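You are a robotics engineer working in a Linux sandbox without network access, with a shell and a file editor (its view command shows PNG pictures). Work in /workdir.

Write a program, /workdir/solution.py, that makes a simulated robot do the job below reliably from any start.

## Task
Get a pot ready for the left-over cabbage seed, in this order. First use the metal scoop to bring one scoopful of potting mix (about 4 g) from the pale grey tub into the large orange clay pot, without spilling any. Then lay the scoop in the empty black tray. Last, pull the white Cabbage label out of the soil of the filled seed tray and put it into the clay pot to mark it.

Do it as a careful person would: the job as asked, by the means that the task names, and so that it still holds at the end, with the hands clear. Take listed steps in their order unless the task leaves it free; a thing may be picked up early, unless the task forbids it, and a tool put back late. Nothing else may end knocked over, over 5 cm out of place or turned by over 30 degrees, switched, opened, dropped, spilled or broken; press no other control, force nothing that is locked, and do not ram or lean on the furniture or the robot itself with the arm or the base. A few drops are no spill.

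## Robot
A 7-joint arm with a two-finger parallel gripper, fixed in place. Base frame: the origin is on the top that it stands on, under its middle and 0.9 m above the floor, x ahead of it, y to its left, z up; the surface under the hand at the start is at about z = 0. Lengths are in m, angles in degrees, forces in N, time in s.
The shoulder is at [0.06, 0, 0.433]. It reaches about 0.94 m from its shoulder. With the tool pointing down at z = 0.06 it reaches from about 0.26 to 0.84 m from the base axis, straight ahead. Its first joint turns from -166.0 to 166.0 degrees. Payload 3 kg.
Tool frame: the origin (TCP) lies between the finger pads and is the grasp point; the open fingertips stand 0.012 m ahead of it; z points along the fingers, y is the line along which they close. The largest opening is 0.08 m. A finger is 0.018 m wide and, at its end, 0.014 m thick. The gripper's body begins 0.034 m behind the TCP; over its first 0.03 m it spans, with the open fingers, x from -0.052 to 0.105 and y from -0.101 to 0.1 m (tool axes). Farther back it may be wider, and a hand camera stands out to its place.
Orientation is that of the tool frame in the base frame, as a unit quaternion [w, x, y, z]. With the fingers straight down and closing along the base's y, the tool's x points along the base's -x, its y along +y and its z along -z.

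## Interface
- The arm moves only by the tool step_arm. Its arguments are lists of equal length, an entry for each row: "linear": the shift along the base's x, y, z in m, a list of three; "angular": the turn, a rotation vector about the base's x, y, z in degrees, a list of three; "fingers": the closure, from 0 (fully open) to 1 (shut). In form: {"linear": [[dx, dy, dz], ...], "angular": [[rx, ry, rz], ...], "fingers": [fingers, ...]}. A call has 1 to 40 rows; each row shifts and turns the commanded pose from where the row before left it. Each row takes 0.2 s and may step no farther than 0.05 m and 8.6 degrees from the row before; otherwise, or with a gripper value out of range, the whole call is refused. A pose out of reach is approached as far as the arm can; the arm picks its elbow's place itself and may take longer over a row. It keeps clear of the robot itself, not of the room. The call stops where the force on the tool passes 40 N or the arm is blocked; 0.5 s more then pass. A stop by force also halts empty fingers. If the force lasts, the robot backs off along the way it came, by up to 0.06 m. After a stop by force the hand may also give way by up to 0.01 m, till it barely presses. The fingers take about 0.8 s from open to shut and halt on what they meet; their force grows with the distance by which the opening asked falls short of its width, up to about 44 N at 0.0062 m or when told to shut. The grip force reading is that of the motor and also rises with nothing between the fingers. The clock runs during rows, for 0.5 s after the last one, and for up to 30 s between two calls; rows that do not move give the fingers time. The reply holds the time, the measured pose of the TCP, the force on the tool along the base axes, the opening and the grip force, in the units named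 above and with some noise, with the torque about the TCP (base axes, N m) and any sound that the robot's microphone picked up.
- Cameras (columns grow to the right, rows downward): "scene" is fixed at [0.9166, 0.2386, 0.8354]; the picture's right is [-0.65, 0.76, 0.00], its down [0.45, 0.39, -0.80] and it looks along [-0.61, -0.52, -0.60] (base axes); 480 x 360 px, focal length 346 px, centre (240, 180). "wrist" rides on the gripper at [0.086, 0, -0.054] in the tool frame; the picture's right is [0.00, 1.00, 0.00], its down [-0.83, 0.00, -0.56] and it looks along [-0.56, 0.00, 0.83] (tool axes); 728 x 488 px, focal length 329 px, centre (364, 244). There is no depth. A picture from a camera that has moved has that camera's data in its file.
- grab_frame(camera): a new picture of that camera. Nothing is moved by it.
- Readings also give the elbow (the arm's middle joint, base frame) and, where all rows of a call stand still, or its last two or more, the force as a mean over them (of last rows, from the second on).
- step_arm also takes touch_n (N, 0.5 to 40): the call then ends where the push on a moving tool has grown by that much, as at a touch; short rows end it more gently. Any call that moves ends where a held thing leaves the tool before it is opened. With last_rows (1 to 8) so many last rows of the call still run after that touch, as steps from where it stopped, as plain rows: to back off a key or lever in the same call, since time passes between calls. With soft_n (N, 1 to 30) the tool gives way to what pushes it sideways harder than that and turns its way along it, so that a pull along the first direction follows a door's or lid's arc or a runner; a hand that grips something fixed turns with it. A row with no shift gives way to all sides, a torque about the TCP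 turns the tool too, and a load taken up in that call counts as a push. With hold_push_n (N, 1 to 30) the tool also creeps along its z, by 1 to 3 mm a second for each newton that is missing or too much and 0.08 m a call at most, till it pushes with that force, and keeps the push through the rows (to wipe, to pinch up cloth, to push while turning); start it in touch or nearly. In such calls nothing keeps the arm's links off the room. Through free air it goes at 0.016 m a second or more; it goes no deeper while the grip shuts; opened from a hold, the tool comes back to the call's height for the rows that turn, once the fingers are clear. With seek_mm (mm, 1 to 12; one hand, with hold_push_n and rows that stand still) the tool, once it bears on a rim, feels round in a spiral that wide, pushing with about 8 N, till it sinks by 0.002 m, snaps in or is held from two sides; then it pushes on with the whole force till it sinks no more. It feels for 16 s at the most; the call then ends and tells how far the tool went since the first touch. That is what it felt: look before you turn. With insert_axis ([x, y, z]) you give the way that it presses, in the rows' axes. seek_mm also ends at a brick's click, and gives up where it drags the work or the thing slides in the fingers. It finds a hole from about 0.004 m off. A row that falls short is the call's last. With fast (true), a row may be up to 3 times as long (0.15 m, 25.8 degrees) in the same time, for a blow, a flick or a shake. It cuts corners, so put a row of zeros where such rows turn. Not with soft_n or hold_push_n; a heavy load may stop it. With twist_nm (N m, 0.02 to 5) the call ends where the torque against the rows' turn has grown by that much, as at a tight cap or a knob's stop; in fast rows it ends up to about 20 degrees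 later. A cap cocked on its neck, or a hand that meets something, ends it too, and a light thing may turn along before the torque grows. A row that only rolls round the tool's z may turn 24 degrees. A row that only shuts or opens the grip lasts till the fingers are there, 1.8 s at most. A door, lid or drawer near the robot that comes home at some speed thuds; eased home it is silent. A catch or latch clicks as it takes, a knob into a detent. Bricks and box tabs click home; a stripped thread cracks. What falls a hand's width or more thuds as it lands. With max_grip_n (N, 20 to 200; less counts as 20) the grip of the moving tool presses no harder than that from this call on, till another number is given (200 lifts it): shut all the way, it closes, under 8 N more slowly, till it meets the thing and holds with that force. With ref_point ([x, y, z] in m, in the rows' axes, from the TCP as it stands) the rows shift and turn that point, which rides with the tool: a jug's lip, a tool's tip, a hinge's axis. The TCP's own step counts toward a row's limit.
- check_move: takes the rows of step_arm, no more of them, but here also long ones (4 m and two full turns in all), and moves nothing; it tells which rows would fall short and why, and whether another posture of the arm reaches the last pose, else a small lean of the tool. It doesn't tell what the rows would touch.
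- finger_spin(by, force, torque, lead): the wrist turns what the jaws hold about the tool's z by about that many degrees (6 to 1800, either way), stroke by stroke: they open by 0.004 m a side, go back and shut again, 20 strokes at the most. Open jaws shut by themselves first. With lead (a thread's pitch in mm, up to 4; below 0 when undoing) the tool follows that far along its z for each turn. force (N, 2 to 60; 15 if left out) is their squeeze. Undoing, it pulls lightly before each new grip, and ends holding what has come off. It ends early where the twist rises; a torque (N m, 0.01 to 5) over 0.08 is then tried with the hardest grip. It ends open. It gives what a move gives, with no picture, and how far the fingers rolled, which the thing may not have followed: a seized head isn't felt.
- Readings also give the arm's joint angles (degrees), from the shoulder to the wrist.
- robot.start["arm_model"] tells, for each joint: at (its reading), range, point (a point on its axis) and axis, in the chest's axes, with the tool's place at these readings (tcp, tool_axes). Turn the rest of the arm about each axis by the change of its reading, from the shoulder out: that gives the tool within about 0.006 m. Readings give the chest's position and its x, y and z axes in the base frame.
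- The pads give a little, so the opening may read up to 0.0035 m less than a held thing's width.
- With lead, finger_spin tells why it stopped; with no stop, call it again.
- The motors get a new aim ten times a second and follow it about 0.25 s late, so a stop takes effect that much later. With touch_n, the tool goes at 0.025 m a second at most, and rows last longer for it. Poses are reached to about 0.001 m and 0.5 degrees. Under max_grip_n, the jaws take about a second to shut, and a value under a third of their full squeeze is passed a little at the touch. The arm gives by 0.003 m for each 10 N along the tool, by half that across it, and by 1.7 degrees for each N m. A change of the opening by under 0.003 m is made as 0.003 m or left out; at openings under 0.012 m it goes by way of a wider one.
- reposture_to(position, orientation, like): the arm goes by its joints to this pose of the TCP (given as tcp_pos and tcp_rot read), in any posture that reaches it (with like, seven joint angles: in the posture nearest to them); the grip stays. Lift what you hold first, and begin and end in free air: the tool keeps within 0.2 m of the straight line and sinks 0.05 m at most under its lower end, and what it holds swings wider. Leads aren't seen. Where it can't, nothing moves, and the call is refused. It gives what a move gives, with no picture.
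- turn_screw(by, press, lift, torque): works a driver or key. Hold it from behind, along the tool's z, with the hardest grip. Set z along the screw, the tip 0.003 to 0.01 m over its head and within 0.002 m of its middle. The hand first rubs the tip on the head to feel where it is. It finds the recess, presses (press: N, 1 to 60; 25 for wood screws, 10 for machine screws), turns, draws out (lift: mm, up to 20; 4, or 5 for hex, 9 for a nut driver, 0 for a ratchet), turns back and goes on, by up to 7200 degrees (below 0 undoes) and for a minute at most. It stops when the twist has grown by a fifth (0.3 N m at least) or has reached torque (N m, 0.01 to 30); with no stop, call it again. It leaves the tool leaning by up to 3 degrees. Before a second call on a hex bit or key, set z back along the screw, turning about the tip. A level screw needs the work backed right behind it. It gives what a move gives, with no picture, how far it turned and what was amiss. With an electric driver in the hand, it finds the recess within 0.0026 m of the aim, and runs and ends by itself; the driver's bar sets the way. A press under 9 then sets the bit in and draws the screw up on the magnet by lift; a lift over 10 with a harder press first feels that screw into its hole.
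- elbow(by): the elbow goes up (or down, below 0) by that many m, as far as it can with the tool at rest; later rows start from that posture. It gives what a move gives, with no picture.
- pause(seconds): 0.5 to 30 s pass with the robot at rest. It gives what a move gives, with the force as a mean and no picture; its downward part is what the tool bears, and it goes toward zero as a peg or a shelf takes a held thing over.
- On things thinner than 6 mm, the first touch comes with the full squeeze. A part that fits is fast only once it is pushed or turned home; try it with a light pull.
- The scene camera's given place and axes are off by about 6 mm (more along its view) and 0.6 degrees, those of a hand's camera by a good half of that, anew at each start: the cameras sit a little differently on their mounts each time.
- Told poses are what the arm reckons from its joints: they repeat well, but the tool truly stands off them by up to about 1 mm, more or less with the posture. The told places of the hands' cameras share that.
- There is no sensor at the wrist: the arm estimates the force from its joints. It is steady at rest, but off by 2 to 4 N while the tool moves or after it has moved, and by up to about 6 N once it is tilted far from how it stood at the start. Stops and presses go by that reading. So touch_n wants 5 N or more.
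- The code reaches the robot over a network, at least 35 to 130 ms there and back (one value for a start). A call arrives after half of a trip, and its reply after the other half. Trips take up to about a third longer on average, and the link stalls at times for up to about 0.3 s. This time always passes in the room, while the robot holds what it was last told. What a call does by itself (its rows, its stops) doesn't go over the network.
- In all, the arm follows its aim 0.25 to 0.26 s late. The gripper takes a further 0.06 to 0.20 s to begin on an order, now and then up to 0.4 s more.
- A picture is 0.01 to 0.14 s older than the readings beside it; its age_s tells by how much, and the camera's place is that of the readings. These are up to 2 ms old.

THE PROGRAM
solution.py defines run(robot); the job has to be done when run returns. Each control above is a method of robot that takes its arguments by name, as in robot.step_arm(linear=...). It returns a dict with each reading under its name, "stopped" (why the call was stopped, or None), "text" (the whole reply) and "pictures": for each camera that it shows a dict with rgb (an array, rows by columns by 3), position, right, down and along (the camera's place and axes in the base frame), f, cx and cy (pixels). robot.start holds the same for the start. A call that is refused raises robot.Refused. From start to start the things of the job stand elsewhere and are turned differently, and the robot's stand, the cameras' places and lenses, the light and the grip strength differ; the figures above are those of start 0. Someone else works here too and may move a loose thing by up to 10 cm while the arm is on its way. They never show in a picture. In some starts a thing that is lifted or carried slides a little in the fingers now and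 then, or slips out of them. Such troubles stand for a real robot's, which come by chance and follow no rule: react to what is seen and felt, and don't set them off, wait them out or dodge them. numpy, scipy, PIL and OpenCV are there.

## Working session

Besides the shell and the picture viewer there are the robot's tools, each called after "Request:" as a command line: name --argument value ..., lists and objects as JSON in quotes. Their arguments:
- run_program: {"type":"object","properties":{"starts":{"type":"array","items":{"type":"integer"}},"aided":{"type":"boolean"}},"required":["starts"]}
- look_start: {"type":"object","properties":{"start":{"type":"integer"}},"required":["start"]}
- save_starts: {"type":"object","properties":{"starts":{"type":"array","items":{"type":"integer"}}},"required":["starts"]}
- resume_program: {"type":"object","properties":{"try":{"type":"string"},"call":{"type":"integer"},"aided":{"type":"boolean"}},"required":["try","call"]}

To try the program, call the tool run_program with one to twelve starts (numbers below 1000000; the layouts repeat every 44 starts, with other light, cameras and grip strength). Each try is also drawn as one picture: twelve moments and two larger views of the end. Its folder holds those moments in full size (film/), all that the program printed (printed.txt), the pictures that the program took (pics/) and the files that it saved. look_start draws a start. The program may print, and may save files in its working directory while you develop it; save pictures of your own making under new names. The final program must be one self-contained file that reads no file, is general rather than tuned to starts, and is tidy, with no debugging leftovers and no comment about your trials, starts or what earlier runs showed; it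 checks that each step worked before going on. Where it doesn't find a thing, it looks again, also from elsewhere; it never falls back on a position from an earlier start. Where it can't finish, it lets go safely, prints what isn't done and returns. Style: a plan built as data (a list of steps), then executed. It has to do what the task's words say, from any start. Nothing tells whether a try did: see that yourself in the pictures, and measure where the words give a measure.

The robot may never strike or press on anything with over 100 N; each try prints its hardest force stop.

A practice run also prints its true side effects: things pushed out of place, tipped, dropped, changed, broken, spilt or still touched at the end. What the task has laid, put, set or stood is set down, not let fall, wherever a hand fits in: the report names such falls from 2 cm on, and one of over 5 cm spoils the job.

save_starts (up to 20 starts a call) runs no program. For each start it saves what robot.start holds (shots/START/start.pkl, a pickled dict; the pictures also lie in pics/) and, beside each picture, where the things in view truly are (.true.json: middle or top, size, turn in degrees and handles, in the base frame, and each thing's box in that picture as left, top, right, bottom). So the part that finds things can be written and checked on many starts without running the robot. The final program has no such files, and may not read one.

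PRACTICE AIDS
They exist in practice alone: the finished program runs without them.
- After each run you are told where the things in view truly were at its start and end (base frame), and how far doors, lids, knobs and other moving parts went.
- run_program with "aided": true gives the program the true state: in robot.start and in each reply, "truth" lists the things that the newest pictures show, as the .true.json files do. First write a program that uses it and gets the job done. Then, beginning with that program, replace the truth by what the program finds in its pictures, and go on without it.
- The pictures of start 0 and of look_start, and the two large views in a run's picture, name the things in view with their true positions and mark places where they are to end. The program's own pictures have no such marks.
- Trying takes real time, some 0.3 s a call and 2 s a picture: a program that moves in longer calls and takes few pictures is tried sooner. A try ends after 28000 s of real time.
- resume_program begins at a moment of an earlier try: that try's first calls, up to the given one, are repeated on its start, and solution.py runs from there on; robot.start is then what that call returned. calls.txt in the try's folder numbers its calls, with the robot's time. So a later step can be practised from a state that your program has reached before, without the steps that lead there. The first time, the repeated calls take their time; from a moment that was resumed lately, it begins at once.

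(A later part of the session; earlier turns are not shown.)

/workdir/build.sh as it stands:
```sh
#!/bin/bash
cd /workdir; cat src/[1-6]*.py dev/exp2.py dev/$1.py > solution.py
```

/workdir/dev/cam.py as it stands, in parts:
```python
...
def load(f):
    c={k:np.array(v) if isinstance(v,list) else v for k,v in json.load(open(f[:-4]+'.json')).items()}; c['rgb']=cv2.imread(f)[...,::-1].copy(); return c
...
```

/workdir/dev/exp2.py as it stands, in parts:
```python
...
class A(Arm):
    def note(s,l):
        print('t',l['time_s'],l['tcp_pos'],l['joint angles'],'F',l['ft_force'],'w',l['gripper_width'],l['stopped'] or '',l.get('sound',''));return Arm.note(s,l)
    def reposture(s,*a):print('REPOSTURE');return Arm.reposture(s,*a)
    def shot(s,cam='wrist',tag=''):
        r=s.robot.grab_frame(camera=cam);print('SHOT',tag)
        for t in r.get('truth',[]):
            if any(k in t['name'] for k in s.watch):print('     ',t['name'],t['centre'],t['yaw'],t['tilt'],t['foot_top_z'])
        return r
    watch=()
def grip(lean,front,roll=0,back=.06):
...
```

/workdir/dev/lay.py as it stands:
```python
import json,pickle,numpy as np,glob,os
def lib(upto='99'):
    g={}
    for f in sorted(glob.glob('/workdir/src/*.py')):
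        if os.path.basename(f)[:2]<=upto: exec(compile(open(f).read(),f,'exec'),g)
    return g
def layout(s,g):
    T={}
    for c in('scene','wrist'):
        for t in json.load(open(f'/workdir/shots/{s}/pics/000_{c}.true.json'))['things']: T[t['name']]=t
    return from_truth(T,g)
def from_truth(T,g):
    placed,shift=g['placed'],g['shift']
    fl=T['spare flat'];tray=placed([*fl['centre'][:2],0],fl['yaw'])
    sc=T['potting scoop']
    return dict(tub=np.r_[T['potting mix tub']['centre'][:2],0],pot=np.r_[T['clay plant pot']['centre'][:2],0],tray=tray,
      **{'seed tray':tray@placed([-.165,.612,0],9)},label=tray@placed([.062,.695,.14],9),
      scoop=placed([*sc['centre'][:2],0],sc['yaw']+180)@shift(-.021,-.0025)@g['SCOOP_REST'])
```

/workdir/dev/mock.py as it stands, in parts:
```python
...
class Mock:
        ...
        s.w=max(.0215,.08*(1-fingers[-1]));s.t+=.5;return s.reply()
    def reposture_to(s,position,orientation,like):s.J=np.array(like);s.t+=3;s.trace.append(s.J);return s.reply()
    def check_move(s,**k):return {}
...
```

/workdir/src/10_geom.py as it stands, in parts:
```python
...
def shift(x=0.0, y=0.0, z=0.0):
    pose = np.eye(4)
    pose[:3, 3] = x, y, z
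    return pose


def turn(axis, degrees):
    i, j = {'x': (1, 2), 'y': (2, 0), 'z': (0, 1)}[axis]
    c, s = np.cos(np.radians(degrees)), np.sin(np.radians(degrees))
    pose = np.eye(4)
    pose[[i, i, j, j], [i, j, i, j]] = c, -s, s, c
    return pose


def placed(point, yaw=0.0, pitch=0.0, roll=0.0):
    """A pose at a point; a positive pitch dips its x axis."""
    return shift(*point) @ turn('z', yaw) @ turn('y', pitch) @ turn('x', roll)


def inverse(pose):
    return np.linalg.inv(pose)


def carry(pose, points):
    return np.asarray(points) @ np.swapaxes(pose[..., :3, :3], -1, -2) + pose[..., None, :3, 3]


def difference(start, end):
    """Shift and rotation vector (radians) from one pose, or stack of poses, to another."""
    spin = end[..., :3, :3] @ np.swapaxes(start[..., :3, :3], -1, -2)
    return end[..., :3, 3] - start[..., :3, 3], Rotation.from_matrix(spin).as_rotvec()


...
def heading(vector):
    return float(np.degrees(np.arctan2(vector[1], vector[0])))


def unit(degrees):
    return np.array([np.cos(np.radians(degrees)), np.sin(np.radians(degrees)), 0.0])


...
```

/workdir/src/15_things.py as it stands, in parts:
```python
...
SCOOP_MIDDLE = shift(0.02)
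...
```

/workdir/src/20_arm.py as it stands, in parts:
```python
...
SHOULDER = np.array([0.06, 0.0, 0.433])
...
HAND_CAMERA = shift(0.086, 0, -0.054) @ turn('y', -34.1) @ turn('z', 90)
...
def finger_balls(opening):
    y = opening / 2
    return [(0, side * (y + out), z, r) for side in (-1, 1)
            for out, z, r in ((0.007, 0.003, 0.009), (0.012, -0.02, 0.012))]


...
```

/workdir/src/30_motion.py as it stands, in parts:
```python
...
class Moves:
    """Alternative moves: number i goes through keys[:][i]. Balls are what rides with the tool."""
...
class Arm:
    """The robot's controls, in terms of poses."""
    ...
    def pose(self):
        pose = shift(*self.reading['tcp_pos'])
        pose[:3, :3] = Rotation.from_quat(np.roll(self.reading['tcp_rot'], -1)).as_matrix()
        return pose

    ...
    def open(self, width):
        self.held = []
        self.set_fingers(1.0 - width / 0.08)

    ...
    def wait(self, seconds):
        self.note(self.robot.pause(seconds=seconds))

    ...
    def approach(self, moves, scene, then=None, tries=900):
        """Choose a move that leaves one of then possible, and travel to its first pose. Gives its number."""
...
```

View /workdir/pics/m.png

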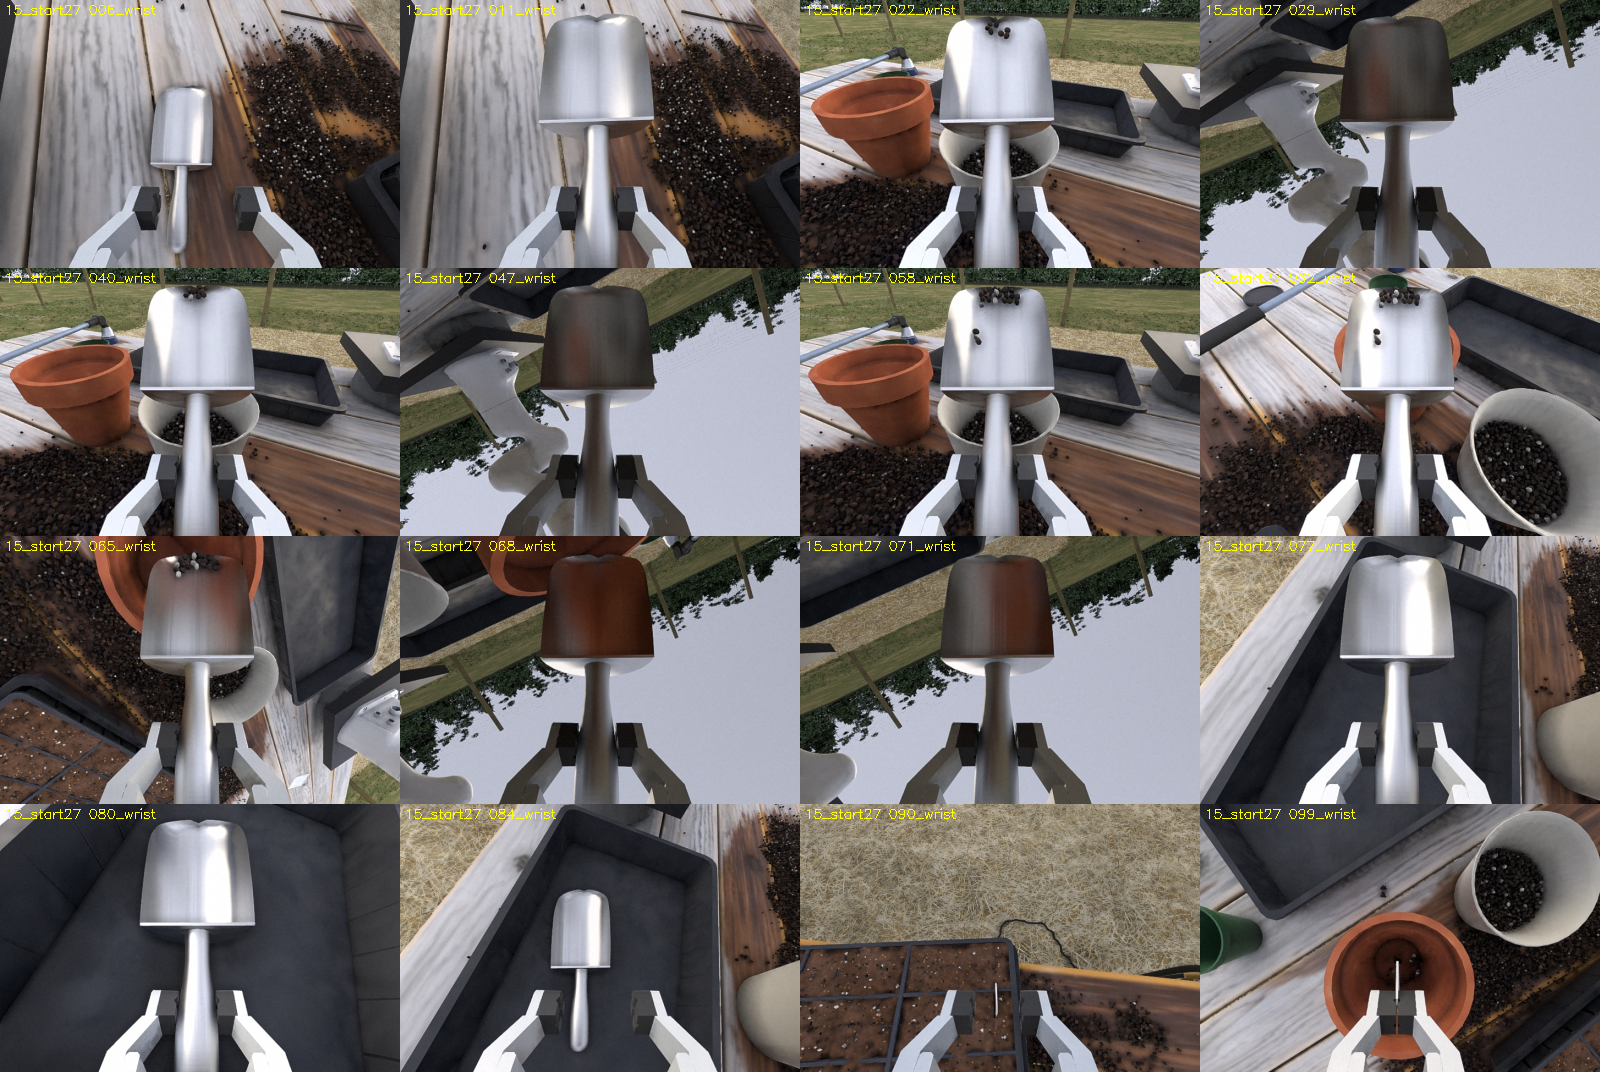

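View /workdir/pics/m2.png

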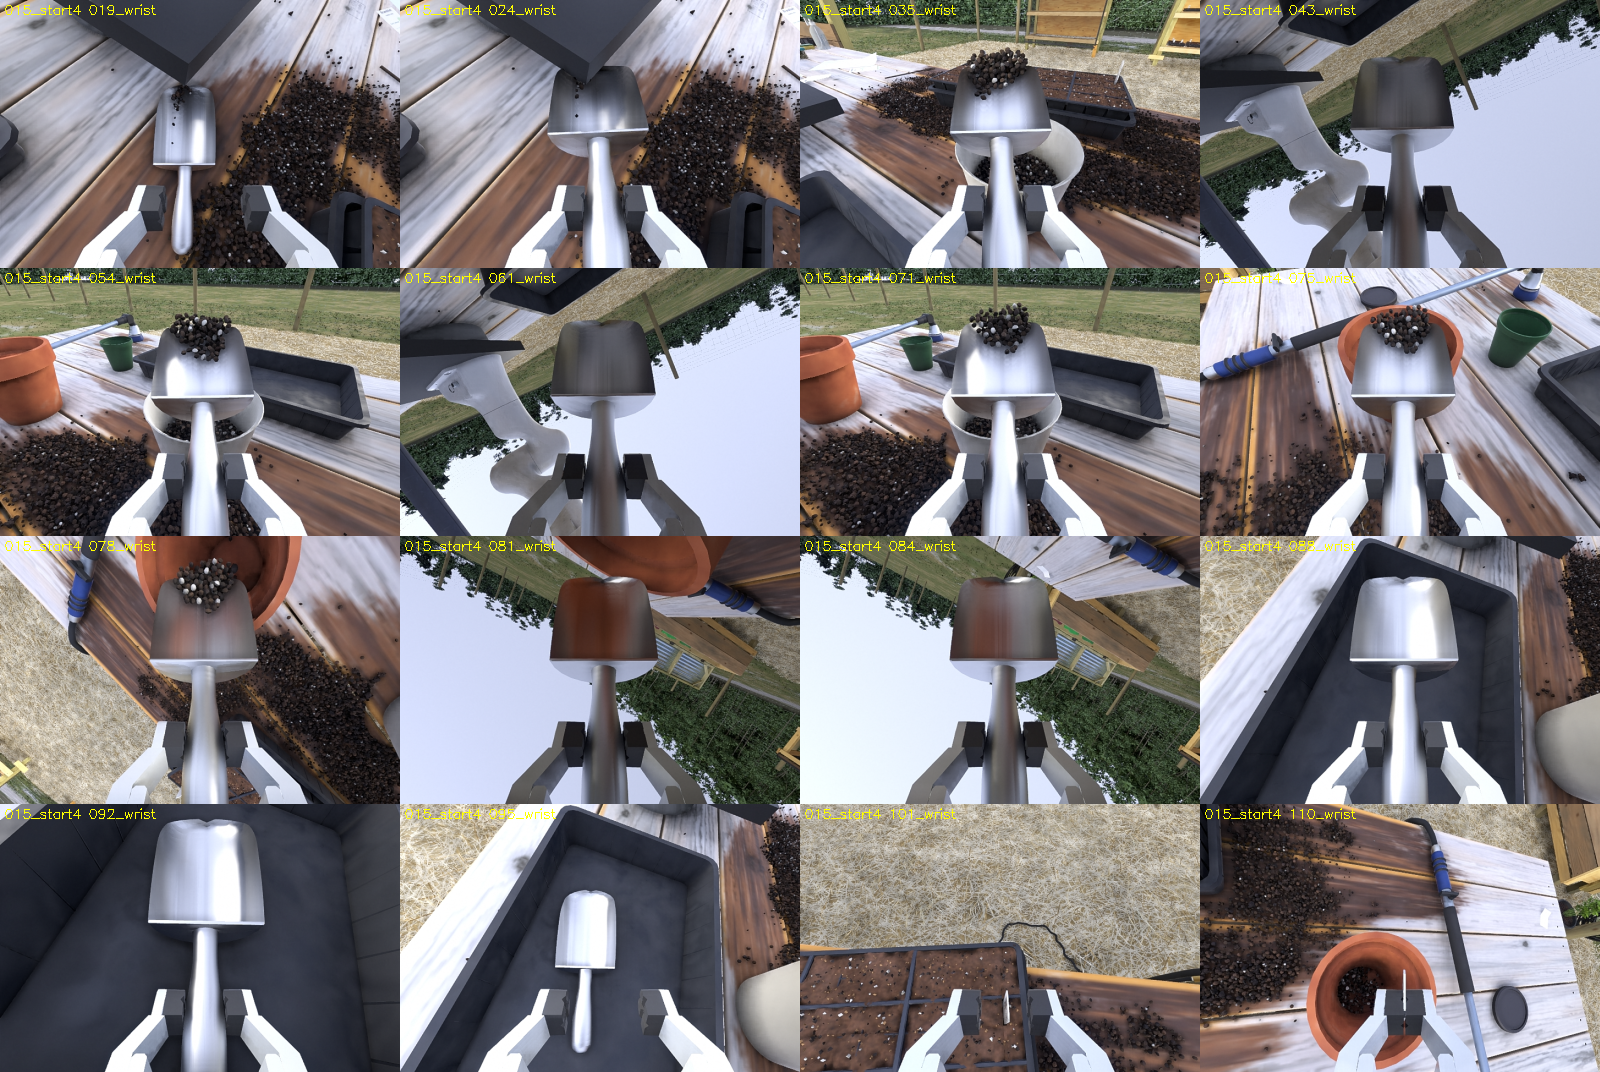

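```bash
cd /workdir && cat > src/40_views.py <<'E'
# ---------------------------------------------------------------- pictures

def corners(low, high):
    return np.array(list(product(*zip(low, high))))


def looking_moves(target, eyes, rolls, raised=10.0):
    """Tool poses that show the target from any of the eyes, raised in the picture clear of the fingers."""
    tools = []
    for eye, roll in product(eyes, rolls):
        sight = np.subtract(target, eye)
        dip = np.degrees(np.arctan2(-sight[2], np.hypot(*sight[:2])))
        camera = placed(eye, heading(sight), dip + 90) @ turn('z', roll - 90) @ turn('x', -raised)
        tools.append(camera @ inverse(HAND_CAMERA))
    return Moves([tools], 0.0, finger_balls(0.08), gap=0.03)


class View:
    """A picture of the hand's camera; mount is the correction to the camera's told pose."""

    def __init__(self, picture, mount, opening):
        self.rgb = np.ascontiguousarray(picture['rgb'])
        self.told = shift(*picture['position'])
        axes = np.column_stack([picture[axis] for axis in ('right', 'down', 'along')])
        self.told[:3, :3] = Rotation.from_matrix(axes).as_matrix()
        self.mount, self.focal = mount, picture['f']
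        self.centre = np.array([picture['cx'], picture['cy']]) - 0.5
        self.tool = self.told @ inverse(HAND_CAMERA)
        self.lab = cv2.cvtColor(self.rgb.astype(np.float32) / 255, cv2.COLOR_RGB2Lab)
        self.clear = np.ones(self.rgb.shape[:2], np.uint8)
        self.fields = {}
        for side in (-1, 1):
            near = side * (opening / 2 - 0.001)
            self.hide(carry(self.tool, np.vstack([corners((-0.01, near, -0.01), (0.01, near + side * 0.017, 0.014)),
                                                  corners((-0.012, near, -0.034), (0.012, near + side * 0.03, -0.02))])))
        self.hide(corners((-0.195, -0.125, 0.07), (0.15, 0.215, 0.1)))

    @property
    def camera(self):
        return self.told @ self.mount

    def project(self, points):
        """Pixels of points, as complex numbers: column + row * 1j."""
        local = (points - self.camera[:3, 3]) @ self.camera[:3, :3]
        depth = np.maximum(local[..., 2], 0.01)
        return (local[..., 0] + 1j * local[..., 1]) * (self.focal / depth) + complex(*self.centre)

    def outline(self, points):
        """Mask of the convex outline of some points."""
        mask = np.zeros_like(self.clear)
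        pixels = self.project(points[(points - self.camera[:3, 3]) @ self.camera[:3, 2] > 0.01])
        if len(pixels) > 2:
            hull = cv2.convexHull(np.column_stack([pixels.real, pixels.imag]).round().astype(np.int32))
            cv2.fillConvexPoly(mask, hull, 1)
        return mask

    def hide(self, points):
        self.clear &= 1 - cv2.dilate(self.outline(points), np.ones((7, 7), np.uint8))

    def sample(self, image, pixels):
        """Values of an image at pixels; zero outside it."""
        flat = pixels.reshape(-1, pixels.shape[-1]).astype(np.complex64)
        values = cv2.remap(image, flat.real.copy(), flat.imag.copy(), cv2.INTER_LINEAR)
        return values.reshape(pixels.shape + image.shape[2:])


E
cat > dev/run8.py <<'E'
def run(robot):
    a=A(robot);sc=from_truth(robot.start['truth']);h=heading(a.pose[:3,3]-SHOULDER);foot=SHOULDER*[1,1,0]
    def see(M,scn,tag):
        try:a.approach(M,scn,tries=200);a.wait(.5);r=a.shot(tag=tag)
        except Setback as e:print('FAILED',tag,e)
    for d in(0,-50,50):
        see(looking_moves(foot+unit(h+d)*.52,[foot+unit(h+d)*.4+[0,0,.66]],(0,180),0),{},'survey')
    c=(sc['scoop']@SCOOP_MIDDLE)[:3,3];o=heading(c-foot)
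    for d in(-50,50):see(looking_moves(c,[c+unit(o+d+e)*r+[0,0,.28] for e in(-20,0,20) for r in(.1,.16)],range(0,360,45)),sc,'scoop')
    c=sc['label'][:3,3]-[0,0,.02];n=heading(sc['label'][:3,0])+180
    for d in(0,50):see(looking_moves(c,[c+unit(n+d+e)*r+[0,0,z] for e in(-10,0,10) for r in(.16,.2) for z in(.16,.2)],range(0,360,45)),sc,'label')
E
./build.sh run8; python dev/mock.py 0 7 | cut -c1-120; python - <<'E'
import pickle,numpy as np,sys
sys.path.insert(0,'/workdir/dev')
from lay import *
globals().update(lib('40'))
for s in range(0,32,5):
    st=pickle.load(open(f'/workdir/shots/{s}/start.pkl','rb'))
    class R:start=st
    v=View(st['pictures']['wrist'],np.eye(4),.08);d=difference(v.tool,Arm(R).pose);print(np.round(d[0]*1e3,2),np.degrees(d[1]).round(3))
E
```

```text
t 3.1 [0.3418, -0.3596, 0.576] [-61.7, -2.3, 9.5, 97.2, 0.3, 108.8, -0.3] F [0, 0, 0] w 0.08  
t 3.6 [0.3418, -0.3596, 0.576] [-61.7, -2.3, 9.5, 97.2, 0.3, 108.8, -0.3] F [0, 0, 0] w 0.08  
SHOT survey
t 6.7 [-0.0345, -0.4466, 0.576] [-85.8, -2.4, -15.8, 97.3, -0.4, 108.8, 0.5] F [0, 0, 0] w 0.08  
t 7.2 [-0.0345, -0.4466, 0.576] [-85.8, -2.4, -15.8, 97.3, -0.4, 108.8, 0.5] F [0, 0, 0] w 0.08  
SHOT survey
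t 13.1 [0.517, -0.0154, 0.576] [-43.1, -2.8, 40.0, 97.1, 1.3, 108.8, -1.4] F [0, 0, 0] w 0.08  
t 13.6 [0.517, -0.0154, 0.576] [-43.1, -2.8, 40.0, 97.1, 1.3, 108.8, -1.4] F [0, 0, 0] w 0.08  
SHOT survey
t 16.7 [0.4374, -0.1182, 0.2034] [-51.3, 29.8, 25.5, 121.3, 8.2, 81.6, 20.5] F [0, 0, 0] w 0.08  
t 17.2 [0.4374, -0.1182, 0.2034] [-51.3, 29.8, 25.5, 121.3, 8.2, 81.6, 20.5] F [0, 0, 0] w 0.08  
SHOT scoop
t 19.1 [0.4779, 0.0527, 0.2116] [-23.3, 33.8, 32.8, 113.8, -14.4, 88.5, 38.7] F [0, 0, 0] w 0.08  
t 19.6 [0.4779, 0.0527, 0.2116] [-23.3, 33.8, 32.8, 113.8, -14.4, 88.5, 38.7] F [0, 0, 0] w 0.08  
SHOT scoop
t 24.5 [0.7228, -0.4527, 0.2791] [-39.2, 44.6, 5.7, 84.3, -4.3, 24.6, 77.7] F [0, 0, 0] w 0.08  
t 25.0 [0.7228, -0.4527, 0.2791] [-39.2, 44.6, 5.7, 84.3, -4.3, 24.6, 77.7] F [0, 0, 0] w 0.08  
SHOT label
t 26.5 [0.7017, -0.4918, 0.2791] [-57.2, 50.5, 24.5, 76.6, -1.1, 35.4, 36.6] F [0, 0, 0] w 0.08  
t 27.0 [0.7017, -0.4918, 0.2791] [-57.2, 50.5, 24.5, 76.6, -1.1, 35.4, 36.6] F [0, 0, 0] w 0.08  
SHOT label
cpu 0.9673559665679932
t 2.9 [0.3579, 0.3466, 0.5764] [50.8, -2.2, -1.5, 97.2, -0.0, 108.8, 0.1] F [0, 0, 0] w 0.08  
t 3.4 [0.3579, 0.3466, 0.5764] [50.8, -2.2, -1.5, 97.2, -0.0, 108.8, 0.1] F [0, 0, 0] w 0.08  
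SHOT survey
t 7.7 [0.5173, -0.0051, 0.5764] [26.4, -2.4, -26.4, 97.1, -0.7, 108.8, 0.9] F [0, 0, 0] w 0.08  
t 8.2 [0.5173, -0.0051, 0.5764] [26.4, -2.4, -26.4, 97.1, -0.7, 108.8, 0.9] F [0, 0, 0] w 0.08  
SHOT survey
t 12.9 [-0.014, 0.4506, 0.5764] [74.9, -2.5, 23.8, 97.2, 0.7, 108.8, -0.8] F [0, 0, 0] w 0.08  
t 13.4 [-0.014, 0.4506, 0.5764] [74.9, -2.5, 23.8, 97.2, 0.7, 108.8, -0.8] F [0, 0, 0] w 0.08  
SHOT survey
t 19.3 [0.3528, 0.2084, 0.2038] [38.8, 24.5, -8.4, 125.5, 12.0, 84.0, 3.2] F [0, 0, 0] w 0.08  
t 19.8 [0.3528, 0.2084, 0.2038] [38.8, 24.5, -8.4, 125.5, 12.0, 84.0, 3.2] F [0, 0, 0] w 0.08  
SHOT scoop
t 21.3 [0.2632, 0.2964, 0.212] [57.1, 20.8, -1.2, 127.9, -0.2, 80.7, 26.8] F [0, 0, 0] w 0.08  
t 21.8 [0.2632, 0.2964, 0.212] [57.1, 20.8, -1.2, 127.9, -0.2, 80.7, 26.8] F [0, 0, 0] w 0.08  
SHOT scoop
t 24.9 [0.5675, 0.6021, 0.3007] [57.8, 42.8, -8.5, 80.6, -8.8, 39.6, 39.4] F [0, 0, 0] w 0.08  
t 25.4 [0.5675, 0.6021, 0.3007] [57.8, 42.8, -8.5, 80.6, -8.8, 39.6, 39.4] F [0, 0, 0] w 0.08  
SHOT label
t 26.9 [0.5966, 0.559, 0.3007] [41.1, 39.0, 6.0, 88.1, -4.3, 32.2, -0.7] F [0, 0, 0] w 0.08  
t 27.4 [0.5966, 0.559, 0.3007] [41.1, 39.0, 6.0, 88.1, -4.3, 32.2, -0.7] F [0, 0, 0] w 0.08  
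SHOT label
cpu 0.8758645057678223
[0.1 0.3 0.1] [-0.047 -0.003  0.026]
[ 0.99 -0.75 -0.18] [-0.032  0.121 -0.011]
[ 0.98 -0.51  0.06] [-0.044  0.025  0.019]
[-0.29  0.76 -0.41] [0.016 0.207 0.099]
[-0.13  0.18 -0.31] [-0.035  0.137 -0.058]
[1.2  0.24 0.14] [-0.011 -0.006  0.08 ]
[ 0.86  0.71 -0.53] [ 0.058  0.154 -0.098]
```

```bash
cd /workdir && sed -i 's/unit(h+d)\*.52,\[foot+unit(h+d)\*.4+/unit(h+d)*.56,[foot+unit(h+d)*.5+/' dev/run8.py && sed -i "s/print('t',l\['time_s'\],l\['tcp_pos'\],/print('t',l['time_s'],l['tcp_pos'],l['tcp_rot'] if s.rot else '',/; s/    watch=()/    watch=();rot=0/" dev/exp2.py && sed -i 's/a=A(robot);sc/a=A(robot);a.rot=1;sc/' dev/run8.py && ./build.sh run8 && python dev/mock.py 0 | cut -c1-200 | head -3
```

```text
t 2.5 [0.3986, -0.4323, 0.5713] [np.float64(-0.224178539992467), np.float64(0.4239418982169153), np.float64(0.8706470500397522), np.float64(0.10950325748653264)] [-55.3, 21.3, 4.5, 66.5, -1.1, 121.2, 
t 3.0 [0.3986, -0.4323, 0.5713] [np.float64(-0.224178539992467), np.float64(0.4239418982169153), np.float64(0.8706470500397522), np.float64(0.10950325748653264)] [-55.3, 21.3, 4.5, 66.5, -1.1, 121.2, 
SHOT survey
```

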